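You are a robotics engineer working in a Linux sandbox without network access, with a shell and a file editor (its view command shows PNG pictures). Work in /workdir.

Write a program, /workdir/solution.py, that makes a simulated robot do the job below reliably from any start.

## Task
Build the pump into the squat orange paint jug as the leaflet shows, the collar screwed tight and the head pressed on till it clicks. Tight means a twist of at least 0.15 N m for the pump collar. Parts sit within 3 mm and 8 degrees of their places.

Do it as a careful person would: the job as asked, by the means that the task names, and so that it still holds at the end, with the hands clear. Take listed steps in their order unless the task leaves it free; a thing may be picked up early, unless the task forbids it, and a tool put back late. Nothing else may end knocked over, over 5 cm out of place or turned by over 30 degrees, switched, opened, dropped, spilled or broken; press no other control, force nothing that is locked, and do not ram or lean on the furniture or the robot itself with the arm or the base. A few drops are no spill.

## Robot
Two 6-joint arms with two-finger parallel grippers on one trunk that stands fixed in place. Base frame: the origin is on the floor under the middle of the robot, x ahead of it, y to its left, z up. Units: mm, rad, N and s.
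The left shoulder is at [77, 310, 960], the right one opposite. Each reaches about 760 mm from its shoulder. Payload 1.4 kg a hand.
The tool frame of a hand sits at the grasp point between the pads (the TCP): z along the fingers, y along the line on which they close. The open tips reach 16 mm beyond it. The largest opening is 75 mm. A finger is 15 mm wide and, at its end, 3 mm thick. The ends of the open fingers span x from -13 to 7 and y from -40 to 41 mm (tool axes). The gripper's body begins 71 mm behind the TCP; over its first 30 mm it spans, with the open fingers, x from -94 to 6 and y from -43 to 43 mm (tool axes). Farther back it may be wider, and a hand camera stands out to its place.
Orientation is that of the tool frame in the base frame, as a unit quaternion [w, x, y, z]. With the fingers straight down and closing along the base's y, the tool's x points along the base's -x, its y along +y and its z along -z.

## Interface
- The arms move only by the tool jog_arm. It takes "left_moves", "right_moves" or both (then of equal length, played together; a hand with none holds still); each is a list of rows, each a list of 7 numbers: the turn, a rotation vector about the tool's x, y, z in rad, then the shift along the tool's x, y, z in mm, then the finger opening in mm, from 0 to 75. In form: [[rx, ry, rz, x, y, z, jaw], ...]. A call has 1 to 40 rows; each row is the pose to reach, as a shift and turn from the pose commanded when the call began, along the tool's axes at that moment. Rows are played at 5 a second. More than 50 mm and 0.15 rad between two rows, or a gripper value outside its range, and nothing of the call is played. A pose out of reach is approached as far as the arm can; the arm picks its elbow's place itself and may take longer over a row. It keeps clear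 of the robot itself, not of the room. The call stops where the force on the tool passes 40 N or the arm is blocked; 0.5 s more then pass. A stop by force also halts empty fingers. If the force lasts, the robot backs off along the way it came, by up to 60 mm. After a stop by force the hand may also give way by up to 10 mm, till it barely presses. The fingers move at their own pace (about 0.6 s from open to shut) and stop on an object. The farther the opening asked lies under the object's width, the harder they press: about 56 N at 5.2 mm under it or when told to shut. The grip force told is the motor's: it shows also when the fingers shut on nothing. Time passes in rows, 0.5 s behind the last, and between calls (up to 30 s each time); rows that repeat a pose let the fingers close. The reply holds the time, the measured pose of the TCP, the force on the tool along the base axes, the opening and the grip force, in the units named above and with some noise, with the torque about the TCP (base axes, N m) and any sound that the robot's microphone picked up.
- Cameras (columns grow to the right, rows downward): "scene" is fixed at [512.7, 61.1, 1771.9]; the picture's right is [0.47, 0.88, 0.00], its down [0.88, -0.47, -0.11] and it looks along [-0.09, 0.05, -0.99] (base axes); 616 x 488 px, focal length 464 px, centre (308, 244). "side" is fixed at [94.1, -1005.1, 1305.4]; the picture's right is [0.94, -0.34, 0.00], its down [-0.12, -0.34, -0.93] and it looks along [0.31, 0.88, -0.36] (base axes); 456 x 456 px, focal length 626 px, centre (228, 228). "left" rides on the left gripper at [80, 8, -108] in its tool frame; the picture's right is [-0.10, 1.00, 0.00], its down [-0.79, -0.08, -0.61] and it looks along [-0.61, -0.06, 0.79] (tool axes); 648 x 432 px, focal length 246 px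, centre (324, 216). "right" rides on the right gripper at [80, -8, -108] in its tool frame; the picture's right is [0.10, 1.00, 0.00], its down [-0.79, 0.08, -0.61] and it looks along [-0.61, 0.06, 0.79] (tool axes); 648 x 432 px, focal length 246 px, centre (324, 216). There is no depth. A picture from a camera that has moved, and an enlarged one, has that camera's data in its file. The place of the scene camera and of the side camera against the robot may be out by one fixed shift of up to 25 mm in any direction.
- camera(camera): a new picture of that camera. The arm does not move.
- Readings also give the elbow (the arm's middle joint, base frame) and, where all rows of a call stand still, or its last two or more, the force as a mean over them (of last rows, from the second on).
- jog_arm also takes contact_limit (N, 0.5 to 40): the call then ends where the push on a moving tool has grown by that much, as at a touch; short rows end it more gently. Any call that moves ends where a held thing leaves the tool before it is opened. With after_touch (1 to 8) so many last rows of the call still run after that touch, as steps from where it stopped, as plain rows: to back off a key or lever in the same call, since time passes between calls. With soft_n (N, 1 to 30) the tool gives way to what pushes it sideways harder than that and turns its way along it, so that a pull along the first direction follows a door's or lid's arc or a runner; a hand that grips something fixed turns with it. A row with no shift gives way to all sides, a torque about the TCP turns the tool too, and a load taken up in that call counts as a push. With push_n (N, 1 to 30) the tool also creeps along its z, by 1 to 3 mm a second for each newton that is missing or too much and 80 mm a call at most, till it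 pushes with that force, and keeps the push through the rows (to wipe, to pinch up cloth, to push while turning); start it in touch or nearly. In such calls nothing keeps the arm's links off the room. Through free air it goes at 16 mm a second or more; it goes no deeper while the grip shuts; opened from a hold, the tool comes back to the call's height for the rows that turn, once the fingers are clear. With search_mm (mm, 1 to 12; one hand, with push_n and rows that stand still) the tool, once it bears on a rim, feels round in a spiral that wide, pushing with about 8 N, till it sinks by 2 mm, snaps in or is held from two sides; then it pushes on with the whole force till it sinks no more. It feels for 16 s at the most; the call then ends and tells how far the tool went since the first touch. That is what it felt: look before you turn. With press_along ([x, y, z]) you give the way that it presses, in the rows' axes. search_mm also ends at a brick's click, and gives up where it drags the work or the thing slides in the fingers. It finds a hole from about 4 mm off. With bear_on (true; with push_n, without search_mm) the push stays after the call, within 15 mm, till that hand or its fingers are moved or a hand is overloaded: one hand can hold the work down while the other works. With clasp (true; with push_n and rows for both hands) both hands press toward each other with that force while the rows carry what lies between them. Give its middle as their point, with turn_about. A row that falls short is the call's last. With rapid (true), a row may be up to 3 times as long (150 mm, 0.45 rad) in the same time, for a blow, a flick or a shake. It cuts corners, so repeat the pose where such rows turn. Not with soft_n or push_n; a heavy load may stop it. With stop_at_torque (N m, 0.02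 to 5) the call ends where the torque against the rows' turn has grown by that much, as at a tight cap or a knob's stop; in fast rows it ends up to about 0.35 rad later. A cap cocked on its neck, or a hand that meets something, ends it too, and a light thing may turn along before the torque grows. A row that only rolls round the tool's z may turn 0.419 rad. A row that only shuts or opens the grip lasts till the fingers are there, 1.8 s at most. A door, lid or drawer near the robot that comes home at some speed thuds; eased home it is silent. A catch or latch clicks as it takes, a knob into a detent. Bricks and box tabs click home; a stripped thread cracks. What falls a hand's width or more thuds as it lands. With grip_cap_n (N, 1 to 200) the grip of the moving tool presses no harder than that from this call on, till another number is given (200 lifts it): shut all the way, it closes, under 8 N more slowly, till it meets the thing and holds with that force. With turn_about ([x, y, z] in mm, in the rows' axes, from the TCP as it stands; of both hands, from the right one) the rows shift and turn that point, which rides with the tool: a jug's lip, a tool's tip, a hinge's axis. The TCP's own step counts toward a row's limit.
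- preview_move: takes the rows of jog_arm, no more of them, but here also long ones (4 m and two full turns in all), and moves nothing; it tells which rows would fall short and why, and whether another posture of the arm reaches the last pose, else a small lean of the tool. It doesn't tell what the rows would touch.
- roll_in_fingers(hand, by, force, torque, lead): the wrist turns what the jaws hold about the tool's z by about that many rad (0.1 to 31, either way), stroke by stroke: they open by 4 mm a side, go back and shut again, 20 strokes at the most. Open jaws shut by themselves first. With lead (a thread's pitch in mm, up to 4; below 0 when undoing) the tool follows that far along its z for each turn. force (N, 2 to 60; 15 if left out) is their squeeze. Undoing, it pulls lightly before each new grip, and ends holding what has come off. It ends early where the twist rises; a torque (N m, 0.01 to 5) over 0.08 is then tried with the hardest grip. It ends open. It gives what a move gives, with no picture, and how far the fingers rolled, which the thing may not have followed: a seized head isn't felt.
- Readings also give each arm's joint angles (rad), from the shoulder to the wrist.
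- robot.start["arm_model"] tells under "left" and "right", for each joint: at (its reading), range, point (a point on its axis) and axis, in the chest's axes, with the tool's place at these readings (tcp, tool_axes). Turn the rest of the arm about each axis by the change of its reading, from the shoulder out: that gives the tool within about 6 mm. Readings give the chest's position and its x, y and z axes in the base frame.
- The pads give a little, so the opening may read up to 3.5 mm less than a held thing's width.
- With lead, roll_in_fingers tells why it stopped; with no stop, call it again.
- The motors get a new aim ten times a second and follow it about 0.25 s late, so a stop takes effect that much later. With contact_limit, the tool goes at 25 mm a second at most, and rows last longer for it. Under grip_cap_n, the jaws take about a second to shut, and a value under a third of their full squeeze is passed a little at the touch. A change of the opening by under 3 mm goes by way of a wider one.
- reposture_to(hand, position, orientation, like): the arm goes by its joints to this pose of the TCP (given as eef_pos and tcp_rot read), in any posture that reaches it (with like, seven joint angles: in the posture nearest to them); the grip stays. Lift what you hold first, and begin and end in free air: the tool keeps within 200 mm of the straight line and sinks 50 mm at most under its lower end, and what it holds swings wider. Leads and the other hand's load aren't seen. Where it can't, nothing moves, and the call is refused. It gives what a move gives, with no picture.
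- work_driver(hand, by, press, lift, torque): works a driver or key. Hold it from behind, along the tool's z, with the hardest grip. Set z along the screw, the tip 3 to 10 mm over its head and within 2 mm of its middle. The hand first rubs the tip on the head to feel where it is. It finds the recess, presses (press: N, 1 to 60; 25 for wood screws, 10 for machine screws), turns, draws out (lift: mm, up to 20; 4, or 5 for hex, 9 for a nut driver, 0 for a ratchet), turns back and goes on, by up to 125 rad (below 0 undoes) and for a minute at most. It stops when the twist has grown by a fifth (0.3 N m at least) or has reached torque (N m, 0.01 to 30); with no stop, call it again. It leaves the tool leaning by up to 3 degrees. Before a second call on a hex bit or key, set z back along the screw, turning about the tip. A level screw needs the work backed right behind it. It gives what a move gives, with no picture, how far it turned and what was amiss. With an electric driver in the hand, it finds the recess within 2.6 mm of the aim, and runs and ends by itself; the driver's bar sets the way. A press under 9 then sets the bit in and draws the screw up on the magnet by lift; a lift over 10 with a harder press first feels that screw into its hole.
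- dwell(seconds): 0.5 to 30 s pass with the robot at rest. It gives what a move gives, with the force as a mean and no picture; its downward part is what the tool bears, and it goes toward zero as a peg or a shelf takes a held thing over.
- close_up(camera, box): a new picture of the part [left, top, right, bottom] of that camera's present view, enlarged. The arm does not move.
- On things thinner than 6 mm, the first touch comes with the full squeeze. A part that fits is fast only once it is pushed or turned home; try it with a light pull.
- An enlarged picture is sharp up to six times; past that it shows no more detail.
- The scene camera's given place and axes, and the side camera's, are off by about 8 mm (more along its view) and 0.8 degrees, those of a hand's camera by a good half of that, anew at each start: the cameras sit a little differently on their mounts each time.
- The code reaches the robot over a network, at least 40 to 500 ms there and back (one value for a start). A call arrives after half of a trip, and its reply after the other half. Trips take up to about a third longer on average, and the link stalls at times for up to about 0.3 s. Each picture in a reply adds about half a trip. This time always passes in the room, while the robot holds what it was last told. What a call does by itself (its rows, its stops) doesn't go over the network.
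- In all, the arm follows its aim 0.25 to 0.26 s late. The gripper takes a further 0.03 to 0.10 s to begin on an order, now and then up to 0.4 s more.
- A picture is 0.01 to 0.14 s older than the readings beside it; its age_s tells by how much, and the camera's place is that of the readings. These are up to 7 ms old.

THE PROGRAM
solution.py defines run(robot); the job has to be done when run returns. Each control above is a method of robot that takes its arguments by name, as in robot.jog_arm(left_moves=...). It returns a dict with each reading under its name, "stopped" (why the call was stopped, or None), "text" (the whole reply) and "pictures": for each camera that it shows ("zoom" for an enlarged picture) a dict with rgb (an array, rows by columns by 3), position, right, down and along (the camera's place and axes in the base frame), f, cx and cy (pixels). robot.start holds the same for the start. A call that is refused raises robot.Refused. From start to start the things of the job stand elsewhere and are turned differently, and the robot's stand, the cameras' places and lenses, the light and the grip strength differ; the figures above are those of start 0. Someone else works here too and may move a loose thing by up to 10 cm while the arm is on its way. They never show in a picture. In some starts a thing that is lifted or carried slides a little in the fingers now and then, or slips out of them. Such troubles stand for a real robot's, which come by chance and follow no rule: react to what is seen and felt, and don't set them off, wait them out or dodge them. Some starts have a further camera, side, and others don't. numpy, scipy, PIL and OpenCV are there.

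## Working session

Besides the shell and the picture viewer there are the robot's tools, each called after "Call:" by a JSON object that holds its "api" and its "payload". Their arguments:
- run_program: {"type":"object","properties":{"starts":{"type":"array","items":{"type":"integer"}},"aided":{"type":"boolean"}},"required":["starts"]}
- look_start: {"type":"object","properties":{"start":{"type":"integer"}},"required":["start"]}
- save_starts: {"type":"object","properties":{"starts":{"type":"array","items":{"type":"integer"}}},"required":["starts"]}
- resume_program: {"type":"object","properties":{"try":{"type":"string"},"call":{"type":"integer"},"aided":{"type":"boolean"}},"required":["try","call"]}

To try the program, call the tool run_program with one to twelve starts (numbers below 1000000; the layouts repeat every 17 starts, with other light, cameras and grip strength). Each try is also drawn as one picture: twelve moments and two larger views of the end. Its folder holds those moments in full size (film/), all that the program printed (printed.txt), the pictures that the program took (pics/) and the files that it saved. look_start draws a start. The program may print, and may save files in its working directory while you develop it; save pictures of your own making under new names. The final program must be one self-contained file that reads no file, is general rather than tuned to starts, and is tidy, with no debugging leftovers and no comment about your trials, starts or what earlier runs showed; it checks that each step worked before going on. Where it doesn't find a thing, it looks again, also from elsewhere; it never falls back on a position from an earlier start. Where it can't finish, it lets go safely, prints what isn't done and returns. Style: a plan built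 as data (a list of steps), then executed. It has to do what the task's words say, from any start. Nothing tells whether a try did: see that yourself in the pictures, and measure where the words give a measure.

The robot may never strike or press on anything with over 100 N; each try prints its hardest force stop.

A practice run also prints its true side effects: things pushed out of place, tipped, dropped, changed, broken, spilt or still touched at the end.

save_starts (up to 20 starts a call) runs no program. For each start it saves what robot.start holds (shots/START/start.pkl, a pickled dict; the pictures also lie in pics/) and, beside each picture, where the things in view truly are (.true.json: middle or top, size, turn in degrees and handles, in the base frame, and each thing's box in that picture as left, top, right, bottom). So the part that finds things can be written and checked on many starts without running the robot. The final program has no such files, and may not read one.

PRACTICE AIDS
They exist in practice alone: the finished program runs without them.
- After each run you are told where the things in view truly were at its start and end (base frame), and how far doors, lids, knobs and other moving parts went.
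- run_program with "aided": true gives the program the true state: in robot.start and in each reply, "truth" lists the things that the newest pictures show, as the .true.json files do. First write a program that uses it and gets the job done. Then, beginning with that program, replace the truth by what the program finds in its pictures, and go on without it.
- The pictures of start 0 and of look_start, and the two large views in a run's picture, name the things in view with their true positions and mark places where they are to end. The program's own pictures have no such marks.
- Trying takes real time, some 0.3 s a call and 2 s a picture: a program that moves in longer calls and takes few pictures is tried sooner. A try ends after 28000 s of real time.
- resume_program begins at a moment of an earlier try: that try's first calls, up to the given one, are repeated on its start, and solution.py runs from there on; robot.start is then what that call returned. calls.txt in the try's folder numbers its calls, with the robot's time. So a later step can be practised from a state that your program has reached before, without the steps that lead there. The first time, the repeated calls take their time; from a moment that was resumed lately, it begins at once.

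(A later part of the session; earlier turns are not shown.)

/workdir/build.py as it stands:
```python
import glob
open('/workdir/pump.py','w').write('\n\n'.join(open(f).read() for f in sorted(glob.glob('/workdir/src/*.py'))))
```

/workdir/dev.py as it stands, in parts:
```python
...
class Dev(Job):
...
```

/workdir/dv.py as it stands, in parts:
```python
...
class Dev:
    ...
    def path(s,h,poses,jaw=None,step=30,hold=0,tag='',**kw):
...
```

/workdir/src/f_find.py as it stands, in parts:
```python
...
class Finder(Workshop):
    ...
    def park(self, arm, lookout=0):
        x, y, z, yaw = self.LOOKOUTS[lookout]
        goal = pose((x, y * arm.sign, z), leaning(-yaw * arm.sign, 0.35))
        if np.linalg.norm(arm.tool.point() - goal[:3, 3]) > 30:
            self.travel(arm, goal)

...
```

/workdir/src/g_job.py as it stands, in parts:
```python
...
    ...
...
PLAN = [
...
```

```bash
    def look_round(self, arm, subject):
        """A wide look, which also follows up the other things if they have been moved."""
        view = self.picture(arm.camera)
        standing = [thing for thing in self.present() if thing.parent is self.table]
        for thing in standing:
            self.unsettle(thing, 0.7)
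        report = self.fit(view, list({subject, self.base_of(subject)}))
        for thing in misfits(report, standing):
            level = self.table.point()[2]
            self.spot(thing, Tones(view, level)) or self.spot(thing, Tones(self.picture(self.scene), level))

    def find_label(self, arm):
        """The turn of the jug, from the ends of its label."""
        yaws = np.radians(np.arange(0, 360, 2))
        for camera in self.viewpoints([arm.camera, self.other(arm).camera, self.scene]):
            view = self.picture(camera, self.jug.point(55), 80)
            self.fit(view, [self.jug], (1, 4, 12))
            votes = Tones(view, self.table.point()[2]).label_votes(self.jug, yaws)
            before = self.belief.copy()
            self.belief.place(self.label, self.jug, upright(0, 0, 0, yaws[votes.argmax()] - yaw_of(self.jug.world())),
                              [0, 0, 0, 0, 0, 4])
            count, share = self.belief.refine([view], [self.label], self.belief.seek(view, [self.label]))[self.label]
            self.label.shown = False
            if count > 25 and share > 0.6 and self.belief.cover[self.label.slot, self.label.slot][5, 5] < 0.015 ** 2:
                return yaw_of(self.label.world())
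            self.belief.restore(before)
        raise Trouble("the jug's label is not to be seen")
''')
EOF
cat > src/g_job.py <<'EOF'
# ---------------------------------------------------------------- the job

@dataclass
class Part:
    """How a part is handled (mm, N). Heights are those above its own foot, or of its foot in the jug."""

    name: str
    width: float        # across the grip
    height: float
    grip: float         # height of the pads
    squeeze: float
    gates: tuple        # on its way in: (the thing it meets, at what height, with what height of its own, within)
    release: float      # height in the jug at which it is let go
    seat: float         # height at which it rests,
    slack: float        # give or take; None where it is out of sight


BARREL = Part("barrel", 26.4, 137.2, 136, 30, (("jug", NECK_TOP, 0, 3), ("jug", NECK_TOP, 63, 1)), 15, 12.1, 1.5)
BALL = Part("ball", 14, 14, 11, 15, (("barrel", 137.2, 0, 1.5),), 149.5, 74, None)
SPRING = Part("spring", 18.6, 33.2, 32, 15, (("barrel", 137.2, 0, 1.2),), 130.5, 91, None)
PISTON = Part("piston", 11.8, 70.2, 66, 25, (("barrel", 137.2, 0, 1.2),), 127.5, 125.2, 2.5)
COLLAR = Part("collar", 48.2, 32.1, 12.5, 40, (("piston", 70.2, 0, 3), ("piston", 70.2, 27, 1), ("jug", NECK_TOP, 0, 0.8)),
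              126.5, 128, 7)
RING = Part("ring", 22.7, 13, 10.5, 20, (("piston", 70.2, 0, 1),), 156.5, 153.6, 2)
HEAD = Part("head", 32.6, 27.9, 23, 200, (("piston", 70.2, 0, 0.8),), 183.3, 183.8, 2.5)

HOVER = 4.5
COLLAR_HOME, COLLAR_PITCH = 122.0, 4.0
SPINS = np.radians(np.arange(0, 360, 10))


def grip_pose(part, spin, lean):
    """The tool's pose in the part's frame."""
    return pose(UP * part.grip, leaning(spin, lean)) @ pose(-PAD)


def spout_in_the_way(part, spins):
    return (np.abs(wrap(spins - np.pi / 2)) > np.radians(46)) & (part is HEAD)


def turned(T, centre, angle):
    """A pose turned about the upright through a point."""
    return upright(*centre, angle) @ pose(-centre) @ T


class Handler(Finder):
    """Taking parts up, carrying them to the jug and turning them there."""

    # ------------------------------------------------------------ choosing

    def rate(self, arm, tool_sets, opening, ignore):
        """A cost for each set of poses that the tool has to take: low for easy reach and much room."""
        tool_sets = np.asarray(tool_sets)
        postures, margins = arm.solve(tool_sets)
        postures, margins = postures.reshape(len(tool_sets), -1, 6), margins.reshape(len(tool_sets), -1).min(1)
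        bend = np.abs(postures[..., 4] - np.pi / 2).max(1)
        stretch = np.maximum(1.1 - postures[..., 2].min(1), 0)
        cost = np.where(margins > 0.07, 15 * np.maximum(0.2 - margins, 0) + 0.5 * bend + 12 * stretch ** 2, np.inf)
        fine = np.isfinite(cost)
        if fine.any():
            gaps = self.room(arm, postures[fine], opening, ignore).reshape(fine.sum(), -1).min(1)
            cost[fine] += np.where(gaps > 0.5, 2 * np.maximum(1 - gaps / 12, 0), np.inf)
        return cost

    def column(self, part, grip):
        """The tool's highest and lowest pose over the jug."""
        name, height = part.gates[0][:2]
        top = self.things[name].point(height)[2] - self.jug.point()[2] + 22
        return [pose(self.jug.point(z)) @ grip for z in (top, part.release)]

    def rate_putting(self, part, arm, grips):
        return self.rate(arm, [self.column(part, grip) for grip in grips], part.width + 8,
                         [self.things[part.name]] + self.family(self.jug))

    def lift_of(self, part):
        """How far a part has to rise to be clear of what it stands in."""
        thing = self.things[part.name]
        if self.jug in thing.chain():
            return self.column(part, np.eye(4))[0][2, 3] - thing.point()[2]
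        return 100.0 if part is BARREL else 40.0

    def choose_grip(self, part):
        """The arm and the tool's pose on the part that suit both ends of the move."""
        thing, lift = self.things[part.name], self.lift_of(part)
        best = (np.inf,)
        for arm in self.arms:
            for lean in np.radians(np.arange(25, 80, 5)):
                grips = np.array([grip_pose(part, spin, lean) for spin in SPINS])
                taking = self.rate(arm, [[raised(thing.world() @ grip, z) for z in (0, lift)] for grip in grips],
                                   part.width + 14, self.family(self.jug if self.jug in thing.chain() else thing))
                taking[spout_in_the_way(part, SPINS)] = np.inf
                across = max(-arm.sign * thing.point()[1], 0)
                cost = taking.min() + self.rate_putting(part, arm, grips).min() + 2 * abs(lean - 0.75) + across / 200
                if cost < best[0]:
                    best = (cost, arm, grips[taking.argmin()])
        if not np.isfinite(best[0]):
            raise Trouble("no hand can take the %s to the jug" % part.name)
        return best[1:]

    def choose_spin(self, part, arm):
        """The turn with which the held part is best put in."""
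        costs = self.rate_putting(part, arm, [upright(0, 0, 0, spin) @ inv(arm.held.T) for spin in SPINS])
        if part is HEAD:
            costs += 0.7 * np.abs(wrap(SPINS - yaw_of(self.label.world())))
        if not np.isfinite(costs.min()):
            raise Trouble("the jug is out of the %s hand's reach" % arm.side)
        return SPINS[costs.argmin()]

    def choose_stroke(self, part, angle):
        """The arm and grip that can turn a part on the jug by the most of an angle, and how far that is."""
        thing, step = self.things[part.name], np.radians(5)
        spins = np.arange(72) * step * np.sign(angle)
        steps = min(int(abs(angle) / step) + 1, 36)
        best = (np.inf,)
        for arm in self.arms:
            for lean in np.radians(np.arange(35, 70, 5)):
                grips = np.array([grip_pose(part, spin, lean) for spin in spins])
                costs = self.rate(arm, [[thing.world() @ grip] for grip in grips], 75, self.family(self.jug))
                worst = np.maximum.accumulate([np.roll(costs, -k) for k in range(steps + 1)])
                worst[worst > 1.7] = np.inf
                worst[:, spout_in_the_way(part, spins)] = np.inf
                worst += 6 * step * (steps - np.arange(steps + 1))[:, None] + abs(lean - 0.8)
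                length, first = np.unravel_index(worst.argmin(), worst.shape)
                if length and worst[length, first] < best[0]:
                    best = (worst[length, first], arm, grips[first], np.clip(angle, -length * step, length * step))
        if not np.isfinite(best[0]):
            raise Trouble("no hand can turn the %s" % part.name)
        return best[1:]

    # ------------------------------------------------------------ the idle hand

    def watch(self, arm, focus, keep_off):
        """Puts the idle hand's camera where it sees the focus from across the working hand's line of sight."""
        sight = focus - (keep_off[0] @ self.other(arm).camera.T)[:3, 3]
        options = []
        for bearing in arm.bearing(focus) + np.radians(np.arange(-70, 71, 10)):
            for distance in (220, 260, 300, 350):
                for lean in np.radians((35, 45)):
                    axes = leaning(bearing, lean)
                    eye = focus - distance * rot(UP * bearing) @ [np.cos(0.35), 0, -np.sin(0.35)]
                    across = abs(np.sin(bearing - np.arctan2(sight[1], sight[0])))
                    options.append((pose(eye - axes @ arm.camera.T[:3, 3], axes), distance / 150 - 4 * across))
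        tools = np.array([T for T, _ in options])
        costs = self.rate(arm, tools[:, None], 75, ()) + [cost for _, cost in options]
        arm.jaw, fine = 75.0, np.flatnonzero(np.isfinite(costs))
        if len(fine):
            gaps = self.apart(arm, arm.solve(tools[fine])[0], self.other(arm).solve(keep_off)[0])
            costs[fine[gaps < 10]] = np.inf
        if np.isfinite(costs.min()):
            self.travel(arm, tools[costs.argmin()])
        else:
            self.park(arm)

    def make_way(self, arm, keep_off):
        """Parks the idle hand if it is near the poses that the working hand is to take."""
        postures = arm.solve(keep_off)[0]
        if self.apart(arm, np.r_[postures, np.linspace(arm.posture(), postures[0], 6)[1:]]).min() < 20:
            self.park(self.other(arm))

    # ------------------------------------------------------------ taking hold

    def reach_for(self, part, arm, grip):
        """Brings the open fingers round a part, looking at it on the way down."""
        thing = self.things[part.name]
        clear = part.height - part.grip + 14.5
        arm.jaw = min(75.0, part.width + 30)
        self.make_way(arm, [raised(thing.world() @ grip, z) for z in (50, 0, self.lift_of(part))])
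        before = thing.point()
        self.travel(arm, raised(thing.world() @ grip, clear + 30))
        self.look_round(arm, thing)
        if np.linalg.norm(thing.point() - before) > 15:
            raise Trouble("the %s has been moved" % part.name)
        arm.jaw = min(75.0, part.width + 14)
        for height, within, radius in ((clear, 2, 45), (5, 1.5, 35)):
            self.settle(arm, raised(thing.world() @ grip, height), within, 2.5)
            self.look(arm, thing.point(part.grip), max(radius, part.width), thing)
        self.settle(arm, thing.world() @ grip, 1.0, 1.0)

    def grasp(self, part, arm):
        self.jaws(arm, 0, grip_cap_n=part.squeeze)
        if abs(arm.width - part.width + 1) > 3:
            raise Trouble("the fingers closed to %.1f mm on the %s" % (arm.width, part.name))

    def pick(self, part):
        """Returns the arm that holds the part."""
        thing = self.things[part.name]
        for arm in self.arms:
            if arm.held is thing:
                return arm
        arm, grip = self.choose_grip(part)
        lift = self.lift_of(part)
        self.reach_for(part, arm, grip)
        self.grasp(part, arm)
        T = inv(arm.tool.world()) @ thing.world()
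        T[:3, :3] = swing(T[:3, 2], unit(T[:3, 2] * [1, 0, 1])) @ T[:3, :3]
        T[:3, 3] += apply(inv(arm.tool.world()), thing.point(part.grip)) * [1, 0, 1] - apply(T, UP * part.grip)
        self.belief.place(thing, arm.tool, T, [1.2, 0.3, 1.2, 0.5, 1.5, 0.5], inv(T) @ pose(PAD))
        arm.held, arm.hold_width = thing, arm.width
        self.slide(arm, raised(arm.tool.world(), lift))
        self.look(arm, thing.point(part.grip - min(part.height / 3, 20)), 40, thing)
        return arm

    # ------------------------------------------------------------ putting in

    def over(self, arm, gate, height, spin):
        """The tool's pose that holds its part upright, with the part's own height of the gate so far over it."""
        name, mouth, own, _ = gate
        return upright(*self.things[name].point(mouth) + UP * (height - own), spin) @ inv(arm.held.T)

    def height_in_jug(self, thing):
        return thing.point()[2] - self.jug.point()[2]

    def line_up(self, arm, gate, spin):
        """Centres the held part just above a gate, looking from two sides after each move."""
        name, mouth, own, within = gate
        met, held = self.things[name], arm.held
        for _ in range(6):
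            self.settle(arm, self.over(arm, gate, HOVER, spin), 0.7 * within, 2.5, apply(held.T, UP * own))
            for viewer in (self.other(arm), arm):
                self.look(viewer, met.point(mouth + 3 - own / 3 * (name == "piston")), 32, held, met)
            if np.linalg.norm((held.point(own) - met.point(mouth))[:2]) < within:
                return
        raise Trouble("the %s could not be centred" % held.name)

    def offer(self, part):
        """Takes a part to the jug and through its gates, up to the last. Returns the arm and the part's turn."""
        arm = self.pick(part)
        watcher, spin = self.other(arm), self.choose_spin(part, arm)
        column = self.column(part, upright(0, 0, 0, spin) @ inv(arm.held.T))
        met = self.things[part.gates[0][0]]
        mouth = met.point(part.gates[0][1])
        self.make_way(arm, column)
        self.travel(arm, column[0])
        self.watch(watcher, mouth, column)
        self.look_round(watcher, self.jug)
        if np.linalg.norm(met.point(part.gates[0][1]) - mouth) > 15:
            raise Trouble("the jug has been moved")
        self.look(arm, None, None, arm.held)
        self.look(watcher, mouth + UP * min(part.height / 2 + 10, 55), max(part.height / 2 + 10, 50), arm.held, met)
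        for gate in part.gates:
            self.line_up(arm, gate, spin)
        return arm, spin

    def lower(self, part, arm, spin, height):
        """Lowers the held part through its last gate, with no push, till its foot is at a height in the jug."""
        goal = self.over(arm, part.gates[-1], 0, spin)
        goal = raised(goal, self.jug.point(height)[2] - (goal @ arm.held.T)[2, 3])
        stop = self.bear(arm, between(arm.tool.world(), goal, 5), 0)
        if stop:
            raise Trouble("the %s met something: %s" % (part.name, stop))
        self.unsettle(arm.held, 1.5)
        self.look(self.other(arm), arm.held.point(part.grip - 10), 40, arm.held)

    def let_go(self, part, arm):
        """Opens the fingers, takes the hand up and away, and allows for what the touch has shifted."""
        thing = self.things[part.name]
        T = inv(self.jug.world()) @ thing.world()
        arm.held = None
        self.belief.place(thing, self.jug, T, [1, 1, 2, 1, 1, 3 * (part is HEAD)])
        self.jaws(arm, part.width + 14)
        self.slide(arm, raised(arm.tool.world(), part.height - part.grip + 30))
        for member in self.family(self.jug):
            self.unsettle(member, 0.5 if member is self.jug else 2)

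    def seat(self, part, arm):
        """Checks that a part which was let go has come to rest in its place."""
        thing = self.things[part.name]
        focus, yaw = thing.point(part.grip), yaw_of(thing.T)
        if part.slack is None:
            before = self.belief.copy()
            count, share = self.look(self.other(arm), focus, 40)[thing]
            if count >= 14 and share > 0.72:
                raise Trouble("the %s is stuck in the barrel's mouth" % part.name)
            self.belief.restore(before)
            self.belief.place(thing, self.jug, upright(0, 0, part.seat), [0] * 6)
            thing.shown = False
            return
        self.belief.place(thing, self.jug, upright(0, 0, part.seat, yaw), [0.7, 0.7, 1 + part.slack / 2, 1, 1, 3 * (part is HEAD)])
        for viewer in (self.other(arm), arm):
            self.look(viewer, thing.point(part.height - 15), 48, thing)
        if abs(self.height_in_jug(thing) - part.seat) > part.slack:
            raise Trouble("the %s rests %.1f mm off its seat" % (part.name, self.height_in_jug(thing) - part.seat))

    def back_off(self, arm):
        """Takes a hand, with what it holds, straight up out of the work."""
        if not arm.held and arm.jaw < arm.width:
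            self.jaws(arm, arm.width + 14)
        tools = [raised(arm.tool.world(), z) for z in range(0, 170, 10)]
        postures, margins = arm.solve(tools, arm.q)
        free = (self.room(arm, postures) > 15) | (np.roll(margins, -1) < 0) | (np.arange(len(tools)) == len(tools) - 1)
        if free.argmax():
            self.bear(arm, between(tools[0], tools[free.argmax()], 6), 0)


class Job(Handler):
    """The steps of the plan. Each may be begun again after trouble."""

    def survey(self):
        for arm in self.arms:
            self.park(arm)
        names = ("jug", "board", "collar", "ring", "block")
        self.find([self.things[name] for name in names])
        for arm in self.arms:
            self.look(arm, np.mean([self.things[name].point(40) for name in names], 0), 200, self.jug)

    def insert(self, part):
        arm, spin = self.offer(part)
        inside = self.height_in_jug(arm.held) - 18
        if inside > part.release + 3:
            self.lower(part, arm, spin, inside)
            if self.height_in_jug(arm.held) > inside + 9:
                raise Trouble("the %s has caught on a rim" % part.name)
        self.lower(part, arm, spin, part.release)
        self.let_go(part, arm)
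        self.seat(part, arm)

    def screw(self, part):
        """Turns the collar stroke by stroke till it is home and drags the jug round with it."""
        collar = self.things[part.name]
        arm, grip, sweep = self.choose_stroke(part, -np.pi)
        watcher = self.other(arm)
        self.park(watcher)
        jug_yaw = self.find_label(watcher)
        self.reach_for(part, arm, grip)
        for _ in range(12):
            self.grasp(part, arm)
            hold, done, tight = arm.tool.world(), 0.0, False
            while done - sweep > 0.1 and not tight:
                left = (self.height_in_jug(collar) - COLLAR_HOME) * 2 * np.pi / COLLAR_PITCH
                step, (push, twist) = min(max(left - 0.35, 0.16), done - sweep), (8, -0.2) if left < 0.8 else (4, -0.06)
                self.bear(arm, [turned(hold, collar.point(), done)] * 2, [push / 2, push])
                angles = done - step * eased(step / 0.06)
                stop = self.bear(arm, [turned(hold, collar.point(), a) for a in angles], push, twist)
                if stop:
                    raise Trouble("the hand was stopped while screwing: %s" % stop)
                done = angles[-1]
                self.belief.loosen(collar, [0.2, 0.2, 1.5 + 2 * (left > 9), 0.3, 0.3, 0])
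                self.look(arm, collar.point(15), 45, collar)
                tight = wrap(jug_yaw - self.find_label(watcher)) > np.radians(3) or arm.torque[2] > 0.5
                self.note(arm, left)
            self.bear(arm, [arm.tool.world()] * 3, [3, 1.5, 0])
            self.jaws(arm, 75)
            back = -done * (0.5 if tight else 1)
            self.drive(arm, self.postures(arm, [turned(arm.tool.world(), collar.point(), a) for a in back * eased(back / 0.08)]))
            self.look(arm, collar.point(15), 45, collar)
            if tight:
                break
            self.settle(arm, collar.world() @ grip, 1.2, 2)
        self.slide(arm, raised(arm.tool.world(), 45))
        if not tight or self.height_in_jug(collar) > COLLAR_HOME + 1:
            raise Trouble("the collar has not run home")

    def note(self, *a):
        pass

    def press(self, part):
        """Pushes the head on with a little more force each time till it clicks. The push eases within the same call."""
        self.find_label(self.arms[0])
        arm, spin = self.offer(part)
        head = arm.held
        self.lower(part, arm, spin, self.things["piston"].point(70.2 - 3)[2] - self.jug.point()[2])
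        self.heard = ""
        for push in (9, 14, 19, 24):
            start = arm.tool.world()
            end = raised(start, part.release - self.height_in_jug(head))
            tools = [raised(start, share * (end - start)[2, 3]) for share in np.linspace(0, 2, 21).clip(0, 1)]
            self.bear(arm, tools, push * (1 - np.abs(np.linspace(-1, 1, 21))))
            self.unsettle(head, 1)
            self.unsettle(self.things["piston"], 1.5)
            self.look(self.other(arm), head.point(5), 45, head)
            if "snap" in self.heard or "click" in self.heard:
                break
            if self.height_in_jug(head) > part.release + 9:
                raise Trouble("the head has not found the stem")
        else:
            raise Trouble("the head has not clicked")
        self.let_go(part, arm)
        self.seat(part, arm)

    def aim(self, part):
        """Turns the head till its spout is over the middle of the label."""
        head = self.things[part.name]
        for _ in range(5):
            angle = wrap(self.find_label(self.arms[0]) - yaw_of(head.world()))
            if abs(angle) < np.radians(3):
                return
            arm, grip, angle = self.choose_stroke(part, angle)
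            self.make_way(arm, [turned(head.world() @ grip, head.point(), a) for a in (0, angle)])
            self.reach_for(part, arm, grip)
            self.grasp(part, arm)
            hold = arm.tool.world()
            self.bear(arm, [turned(hold, head.point(), a) for a in angle * eased(abs(angle) / 0.05)], 1)
            head.T = head.T @ upright(0, 0, 0, wrap(yaw_of(arm.tool.world()) - yaw_of(hold)))
            self.let_go(part, arm)
            self.seat(part, arm)
        raise Trouble("the spout does not stay over the label")

    def withdraw(self):
        for arm in self.arms:
            self.back_off(arm)
            self.park(arm)

    def recover(self, trouble):
        """Frees the hands and finds what has gone astray."""
        for arm in self.arms:
            self.back_off(arm)
        lost = [self.base_of(thing) for thing in getattr(trouble, "things", ())]
        lost = [thing for thing in dict.fromkeys(lost) if thing.parent is self.table]
        if lost:
            self.find(lost)


PLAN = [
    ("find the things", Job.survey),
    ("put the barrel into the jug", Job.insert, BARREL),
    ("put the ball into the barrel", Job.insert, BALL),
    ("put the spring on the ball", Job.insert, SPRING),
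    ("put the piston on the spring", Job.insert, PISTON),
    ("set the collar on the jug's neck", Job.insert, COLLAR),
    ("screw the collar tight", Job.screw, COLLAR),
    ("put the dose ring on the stem", Job.insert, RING),
    ("press the head on till it clicks", Job.press, HEAD),
    ("turn the spout over the label", Job.aim, HEAD),
    ("take the hands clear", Job.withdraw),
]
EOF
sed -i '1i from dataclasses import dataclass\n' src/a_geom.py
cat > dev.py <<'EOF'
# development wrapper: logging, overlays, truth
import sys,pickle,time,os,traceback
sys.path.insert(0,'/workdir')
import pump
from pump import *
from PIL import Image
np.set_printoptions(precision=1,suppress=True,linewidth=170)
LOG=None
def log(*a):
    global LOG
    if LOG is None: LOG=open('dev.log','w')
    print(*a,file=LOG,flush=True)
def say(*a): log(*a); print(*a)
def overlay(B,view,frames):
    im=np.clip(view.rgb*1.2,0,255).astype(np.uint8).copy()
    s=B.match(view,frames,1.0)
    if s is not None:
        _,met=B.weigh(s,np.zeros(len(s['owner'])),1.0)
        for (u,v),m in zip(s['pixels'],met):
            cv2.circle(im,(int(round(u)),int(round(v))),1,(0,255,0) if m>.4 else (255,0,255),-1)
    return im
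def short(n): return n.split()[-1]
class Spy:
    def __init__(s,r): s.r=r; s.start=r.start; s.Refused=r.Refused; s.n=0; s.truth={}; s.note(r.start); s.t=0
    def note(s,rep):
        for t in rep.get('truth') or []: s.truth[short(t['name'])]=t
    def __getattr__(s,k):
        f=getattr(s.r,k)
        def g(**kw):
            rep=f(**kw); s.n+=1; s.note(rep); s.last=rep; s.t=rep.get('t',s.t)
            keys=('t:','left_','right_','chest','left joints','right joints')
            extra=[l for l in rep['text'].split('\n') if l and not l.startswith(keys)]
            if k not in('camera','close_up') and (extra or rep['stopped']): log('  #%d EVENT'%s.n,k,extra)
            return rep
        return g
class Dev(Job):
    npic=0; verbose=False
    def __init__(s,robot): super().__init__(Spy(robot))
    def drive(s,arm,postures,**o):
        goal=arm.forward(postures[-1]); p0=arm.tool.point(); r=super().drive(arm,postures,**o)
        log('  #%d drive'%s.robot.n,arm.side[0],len(postures),'asked',goal[:3,3]-p0,'err',arm.tool.point()-goal[:3,3],'F',arm.force,'w',arm.width,'q3 %.1f'%arm.q[2])
        return r
    def bear(s,arm,tools,pushes,*a,**o):
        goal=tools[-1]; p0=arm.tool.point(); r=super().bear(arm,tools,pushes,*a,**o)
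        log('  #%d bear'%s.robot.n,arm.side[0],len(tools),'push %.0f'%np.max(pushes),'asked',goal[:3,3]-p0,'err',arm.tool.point()-goal[:3,3],'F',arm.force,'T10',arm.torque*10,'w',arm.width)
        return r
    def jaws(s,arm,opening,**o):
        super().jaws(arm,opening,**o); log('  #%d jaws'%s.robot.n,arm.side[0],opening,'->',arm.width,'F',arm.force,'grip',s.robot.last[arm.side+'_grip_force'])
    def slip(s,arm,step):
        q=arm.q; super().slip(arm,step)
        if s.verbose: log('     slip',step*1e3,'got',(arm.q-q)*1e3,'c,h',arm.friction.mean[:12]*1e3)
    def settle(s,arm,goal,level=1.0,height=2.0,point=PAD,**k):
        n=s.robot.n; m=apply(arm.tool.world(),point)-apply(goal,point); r=super().settle(arm,goal,level,height,point,**k)
        log('  #%d settle'%s.robot.n,arm.side[0],r,'calls',s.robot.n-n,'from',m,'left',apply(arm.tool.world(),point)-apply(goal,point),'tol %.1f'%level,height); return r
    def pack(s):
        fr=s.belief.frames; c=s.belief.copy()
        return [(T,fr.index(p) if p else None,sh) for T,p,sh in c[0]],c[1].astype(np.float64)
    def take_in(s,view):
        t=time.process_time(); before=[x.tool.world() for x in s.arms]; c=s.pack(); hb=[x.held.T if x.held else None for x in s.arms]
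        rep=super().take_in(view)
        frames=[f for f in s.belief.frames if f.present() and f.solids]
        name='p%03d'%s.npic; s.npic+=1
        Image.fromarray(overlay(s.belief,view,frames)).save(name+'.jpg',quality=85)
        ok,png=cv2.imencode('.jpg',view.rgb.astype(np.uint8),[cv2.IMWRITE_JPEG_QUALITY,97,cv2.IMWRITE_JPEG_SAMPLING_FACTOR,cv2.IMWRITE_JPEG_SAMPLING_FACTOR_444])
        pickle.dump(dict(jpg=png,f=view.f,centre=view.centre,cam=view.camera.name,copy=c,after=s.pack(),truth=dict(s.robot.truth)),open(name+'.pkl','wb'))
        held=['held %s'%(twist_of(inv(pose(PAD))@x.held.T@inv(b)@pose(PAD))*[1,1,1,57,57,57]) for x,b in zip(s.arms,hb) if x.held]
        log(name,'#%d'%s.robot.n,view.camera.name,'f%d'%view.f,'%.1fs'%(time.process_time()-t),'dtool',*[(x.tool.world()[:3,3]-b[:3,3]) for x,b in zip(s.arms,before) if x.side==view.camera.name],*held,' '.join('%s:%d/%.2f'%(k.name.replace(' finger','F'),n,sh) for k,(n,sh) in rep.items() if n>5))
        return rep
    def spot(s,thing,tones):
        r=super().spot(thing,tones); log('SPOT',thing.name,tones.view.camera.name,r,thing.point(),'yaw %.0f'%np.degrees(yaw_of(thing.world())),s.robot.truth.get(thing.name,{}).get('centre')); return r
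    def find_label(s,arm):
        r=super().find_label(arm); log('LABEL %.1f'%np.degrees(r),'sd %.2f'%np.degrees(s.belief.cover[s.label.slot,s.label.slot][5,5]**.5),s.robot.truth.get('jug',{}).get('yaw')); return r
    def choose_grip(s,part):
        arm,grip=super().choose_grip(part); T=s.things[part.name].world()@grip
        log('GRIP',part.name,arm.side,'lean %.0f yaw %.0f'%(np.degrees(np.arccos(-grip[2,2])),np.degrees(np.arctan2(T[1,2],T[0,2])))); return arm,grip
    def choose_stroke(s,part,angle):
        arm,grip,a=super().choose_stroke(part,angle); T=s.things[part.name].world()@grip
        log('STROKE',part.name,arm.side,'lean %.0f yaw %.0f asked %.0f gets %.0f'%(np.degrees(np.arccos(-grip[2,2])),np.degrees(np.arctan2(T[1,2],T[0,2])),np.degrees(angle),np.degrees(a))); return arm,grip,a
    def note(s,arm,left): log('SCREW left %.0f z %.2f Tz %.2f'%(np.degrees(left),s.height_in_jug(s.things['collar']),arm.torque[2]),'F',arm.force)
    def state(s,name):
        th=s.things[name]; M=inv(s.things['jug'].world())@th.world(); t=s.robot.truth.get(name,{})
        log('STATE',name,'world',th.point(),'in jug',M[:3,3],'tilt %.1f yaw %.0f'%(np.degrees(tilt_of(M)),np.degrees(yaw_of(th.world()))),'truth',t.get('centre'),t.get('tilt'),t.get('foot_top_z'),t.get('yaw'),'jug',s.robot.truth.get('jug',{}).get('centre'),s.robot.truth.get('jug',{}).get('yaw'))
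    def save(s,tag):
        r=s.robot; s.robot=None; pickle.dump((s,r.n,r.start),open('state_%s.pkl'%tag,'wb')); s.robot=r; log('SAVED',tag,'at call',r.n)
    @staticmethod
    def load(path,robot):
        s,n,start=pickle.load(open('/workdir/runs/'+path,'rb')); s.robot=Spy(robot); s.robot.n=n; s.robot.start=start; s.robot.note(start); s.robot.note(robot.start); s.npic=0
        for f in s.things.values(): f.solids=list(SHAPES[f.name])
        return s
def go(J,first=0,last=99,tries=4):
    t0=time.time()
    for k,(title,step,*args) in list(enumerate(PLAN))[first:last+1]:
        log('=====',k,title); trouble=None
        for attempt in range(tries):
            try:
                if trouble: J.recover(trouble)
                getattr(J,step.__name__)(*args); break
            except (Trouble,J.robot.Refused) as e:
                trouble=e; say('TROUBLE step',k,'call',J.robot.n,'pic',J.npic,repr(e)[:200])
        else:
            say('GAVE UP at',title); return
        if args: J.state(args[0].name)
        J.save(str(k)); log('DONE',k,'call',J.robot.n,'t',J.robot.t,'real %.0f'%(time.time()-t0))
    say('finished: calls',J.robot.n,'t',J.robot.t,'real %.0f'%(time.time()-t0))
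EOF
cat > solution.py <<'EOF'
import sys; sys.path.insert(0,'/workdir')
from dev import *
def run(robot):
    J=Dev(robot); go(J,0,0); J.find_label(J.arms[0]); J.find_label(J.arms[1])
    for n,t in J.robot.truth.items():
        if n in ('jug','collar','ring','barrel','ball'): print(n,J.things[n].point()[:2]-t['centre'][:2],end=' ')
    print('label',np.degrees(yaw_of(J.label.world())),J.robot.truth['jug']['yaw'])
EOF
python3 build.py && python3 -c "import dev" && df -h /workdir | tail -1; du -sh runs
```

```text
/dev/vda        252G  2.2G   79G   3% /
625M	runs
```

Call:
{"api": "run_program", "payload": {"starts": [16,3], "aided": true}}

```text
start 16: the program ran to its end; ended at 29 s after 16 calls; force stops 0; side effects: none; picture: runs/027_start16/film.png
truly, at the start (base frame, mm): squat paint jug middle [560.0, -56.0, 807.0], turned -100.0 degrees; pump barrel middle [560.0, 160.0, 820.0], turned -102.0 degrees; valve ball middle [490.0, 99.0, 761.0], turned 168.0 degrees; pump spring middle [544.0, 87.0, 769.0], turned 168.0 degrees; pump piston middle [506.0, 172.0, 787.0], turned 168.0 degrees; dose ring middle [552.0, -155.0, 746.0], turned 154.0 degrees; pump collar middle [406.0, -193.0, 756.0], turned -109.0 degrees; pump head middle [571.0, -256.0, 776.0], turned -12.0 degrees; drying board middle [528.0, 131.0, 787.0], turned -102.0 degrees
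truly, at the end (base frame, mm): squat paint jug middle [560.0, -56.0, 807.0], turned -100.0 degrees; pump barrel middle [560.0, 160.0, 820.0], turned -102.0 degrees; valve ball middle [490.0, 99.0, 761.0], turned 168.0 degrees; pump spring middle [544.0, 87.0, 769.0], turned 168.0 degrees; pump piston middle [506.0, 172.0, 787.0], turned 168.0 degrees; dose ring middle [552.0, -155.0, 746.0], turned 154.0 degrees; pump collar middle [406.0, -193.0, 756.0], turned -109.0 degrees; pump head middle [571.0, -256.0, 776.0], turned -12.0 degrees; peg block middle [572.0, -249.0, 758.0], turned -102.0 degrees; drying board middle [528.0, 131.0, 787.0], turned -102.0 degrees
finished: calls 13 t 10.9 real 48
jug [ 1.5 -0.2] barrel [ 1.4 -0.6] ball [ 1.7 -0.7] ring [ 0.3 -1.3] collar [-0.7 -0.4] label -100.27996198762743 -100.0

start 3: the program ran to its end; ended at 25 s after 12 calls; force stops 0; side effects: none; picture: runs/027_start3/film.png
truly, at the start (base frame, mm): squat paint jug middle [601.0, -25.0, 807.0], turned -86.0 degrees; pump barrel middle [474.0, 198.0, 820.0], turned -105.0 degrees; valve ball middle [401.0, 139.0, 761.0], turned 165.0 degrees; pump spring middle [455.0, 125.0, 769.0], turned 165.0 degrees; pump piston middle [421.0, 212.0, 787.0], turned 165.0 degrees; dose ring middle [479.0, -302.0, 746.0], turned -172.0 degrees; pump collar middle [488.0, -181.0, 756.0], turned -82.0 degrees; pump head middle [609.0, -184.0, 776.0], turned 18.0 degrees; drying board middle [441.0, 170.0, 787.0], turned -105.0 degrees
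truly, at the end (base frame, mm): squat paint jug middle [601.0, -25.0, 807.0], turned -86.0 degrees; pump barrel middle [474.0, 198.0, 820.0], turned -105.0 degrees; valve ball middle [401.0, 139.0, 761.0], turned 165.0 degrees; pump spring middle [455.0, 125.0, 769.0], turned 165.0 degrees; pump piston middle [421.0, 212.0, 787.0], turned 165.0 degrees; dose ring middle [479.0, -302.0, 746.0], turned -172.0 degrees; pump collar middle [488.0, -181.0, 756.0], turned -82.0 degrees; pump head middle [609.0, -184.0, 776.0], turned 18.0 degrees; drying board middle [441.0, 170.0, 787.0], turned -105.0 degrees
finished: calls 10 t 10.7 real 42
jug [-2.9 -1.4] barrel [-6.4 -0.3] ball [-5.9 -0.6] ring [-2.1 -4.8] collar [-3.7 -3.3] label -85.57438039498447 -86.0
```

```bash
cd /workdir && cat runs/027_start16/dev.log runs/027_start3/dev.log | cut -c1-230
cat > solution.py <<'EOF'
import sys; sys.path.insert(0,'/workdir')
from dev import *
def run(robot):
    J=Dev(robot); go(J)
EOF
```

```text
===== 0 find the things
  #1 drive l 20 asked [ -0.4 255.6 -22.7] err [0.6 0.9 1.1] F [ 0.7 -0.3  0.6] w 75.1 q3 1.9
  #2 drive r 13 asked [ 41.4  63.8 -43.2] err [ 0.6 -0.5  2. ] F [ 1.8 -1.6  0.4] w 75.2 q3 1.9
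p000 #4 scene f1711 1.3s dtool jug:225/0.96
SPOT jug scene True [563.4 -61.1 740. ] yaw 0 [560.0, -56.0, 807.0]
p001 #5 scene f2202 1.8s dtool jug:47/1.00 barrel:186/0.92 ball:24/0.94 spring:84/0.94 piston:113/0.95 board:652/0.96
SPOT board scene True [526.8 124.2 740. ] yaw -102 [528.0, 131.0, 787.0]
p002 #6 scene f2828 1.5s dtool collar:327/0.91
SPOT collar scene True [ 406.2 -199.7  740. ] yaw -0 [406.0, -193.0, 756.0]
p003 #7 scene f2807 1.1s dtool ring:122/0.65
SPOT ring scene False [  0.  -0. 740.] yaw -0 [552.0, -155.0, 746.0]
p004 #8 scene f2807 1.7s dtool head:265/0.91 block:282/0.96
SPOT block scene True [ 573.8 -253.7  740. ] yaw -102 [572.0, -249.0, 758.0]
SPOT ring left False [  0.  -0. 740.] yaw -0 [552.0, -155.0, 746.0]
p005 #11 right f1473 1.7s dtool [-5.6  3.4 -2.4] jug:140/0.88 collar:124/0.99 ring:119/0.91 head:249/0.93 block:197/0.92 rightF:84/0.77
SPOT ring right True [ 548.1 -159.5  739. ] yaw 0 [552.0, -155.0, 746.0]
p006 #12 left f702 1.6s dtool [-0.7  2.8  2.3] barrel:150/0.93 spring:46/0.89 piston:72/0.95 collar:113/0.96 board:311/0.97 leftF:194/0.97
p007 #13 right f585 0.3s dtool [ 1.3 -0.1  0.1] jug:166/0.87 collar:135/0.94 ring:47/0.94 head:108/0.95 block:107/0.96 rightF:157/0.99 rightF:121/0.95
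SAVED 0 at call 13
DONE 0 call 13 t 10.9 real 48
finished: calls 13 t 10.9 real 48
p008 #14 left f1473 1.3s dtool [ 0.3  0.3 -0.4] jug:14/0.92 barrel:11/0.99 spring:73/0.89 piston:45/0.96 board:76/0.98 leftF:125/0.94
p009 #15 right f1473 1.2s dtool [-0.  -0.9  0.4] jug:409/0.94 ring:89/0.90 rightF:90/0.83
LABEL -100.3 sd 0.43 -100.0
p010 #16 right f1473 1.5s dtool [-0.3 -0.4 -0.2] jug:409/0.94 ring:89/0.88 rightF:90/0.85
LABEL -100.3 sd 0.43 -100.0
===== 0 find the things
  #1 drive l 20 asked [ -6.3 269.8 -23.3] err [-0.3  0.1  1.6] F [0.8 0.7 0.7] w 74.9 q3 1.9
  #2 drive r 13 asked [ 31.8  51.6 -40.8] err [ 0.7 -1.7  1.6] F [ 1.3 -1.9  1.1] w 75.1 q3 1.9
p000 #4 scene f1837 1.3s dtool jug:253/0.96
SPOT jug scene True [583.7 -24.8 739.7] yaw 0 [601.0, -25.0, 807.0]
p001 #5 scene f2459 1.5s dtool barrel:146/0.92 ball:24/0.96 spring:88/0.96 piston:108/0.96 board:572/0.92
SPOT board scene True [412.7 166.  739.8] yaw -105 [441.0, 170.0, 787.0]
p002 #6 scene f3989 1.5s dtool collar:443/0.89
SPOT collar scene True [ 456.8 -192.3  739.8] yaw 0 [488.0, -181.0, 756.0]
p003 #7 scene f3989 1.3s dtool ring:188/0.82
SPOT ring scene True [ 447.4 -315.7  739.8] yaw 0 [479.0, -302.0, 746.0]
p004 #8 scene f3556 1.7s dtool collar:50/0.94 head:325/0.90 block:394/0.87
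SPOT block scene True [ 563.3 -211.7  739.8] yaw -72 None
p005 #9 left f698 1.8s dtool [-13.3 -10.3  -0.6] jug:126/0.95 barrel:175/0.93 ball:16/0.84 spring:44/0.96 piston:70/0.97 collar:42/0.91 ring:43/0.94 board:214/0.96 leftF:181/0.97
p006 #10 right f573 1.5s dtool [ -8.6 -16.2  10.4] jug:65/0.94 barrel:98/0.90 ball:12/0.72 spring:36/0.89 piston:48/0.90 collar:113/0.87 ring:55/0.94 head:94/0.89 board:237/0.91 block:97/0.89 rightF:144/0.98 rightF:109/0.95
SAVED 0 at call 10
DONE 0 call 10 t 10.7 real 42
finished: calls 10 t 10.7 real 42
p007 #11 left f1473 1.6s dtool [-0.  -0.2 -0.3] jug:266/0.92 barrel:369/0.96 board:48/0.79 leftF:103/0.92
LABEL -85.8 sd 0.39 -86.0
p008 #12 right f1473 1.4s dtool [ 1.9  0.5 -1.2] jug:167/0.91 head:201/0.90 block:48/0.97 rightF:196/0.90
LABEL -85.6 sd 0.40 -86.0
```

```bash
cd /workdir && sed -i 's/leaning(-yaw \* arm.sign, 0.35))/leaning(-yaw * arm.sign, 0.65))/' src/f_find.py && python3 build.py
```

```text
(no output)
```

Call:
{"api": "run_program", "payload": {"starts": [16], "aided": true}}

```text
start 16: the program ran to its end; ended at 929 s after 397 calls; force stops 0; side effects: none; picture: runs/028_start16/film.png
truly, at the start (base frame, mm): squat paint jug middle [560.0, -56.0, 807.0], turned -100.0 degrees; pump barrel middle [560.0, 160.0, 820.0], turned -102.0 degrees; valve ball middle [490.0, 99.0, 761.0], turned 168.0 degrees; pump spring middle [544.0, 87.0, 769.0], turned 168.0 degrees; pump piston middle [506.0, 172.0, 787.0], turned 168.0 degrees; dose ring middle [552.0, -155.0, 746.0], turned 154.0 degrees; pump collar middle [406.0, -193.0, 756.0], turned -109.0 degrees; pump head middle [571.0, -256.0, 776.0], turned -12.0 degrees; drying board middle [528.0, 131.0, 787.0], turned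 -102.0 degrees
truly, at the end (base frame, mm): squat paint jug middle [561.0, -53.0, 807.0], turned -112.0 degrees; pump barrel middle [561.0, -54.0, 820.0], turned -139.0 degrees; valve ball middle [561.0, -54.0, 821.0], turned 136.0 degrees; pump spring middle [561.0, -54.0, 848.0], turned 138.0 degrees; pump piston middle [561.0, -53.0, 900.0], turned 79.0 degrees; dose ring middle [561.0, -53.0, 900.0], turned 159.0 degrees; pump collar middle [561.0, -53.0, 877.0], turned 57.0 degrees; pump head middle [536.0, -44.0, 937.0], turned -111.0 degrees; peg block middle [572.0, -249.0, 758.0], turned -102.0 degrees; drying board middle [528.0, 132.0, 787.0], turned -102.0 degrees
TROUBLE step 6 call 241 pic 100 Trouble('the collar has not run home')
finished: calls 397 t 928.5 real 1810
```

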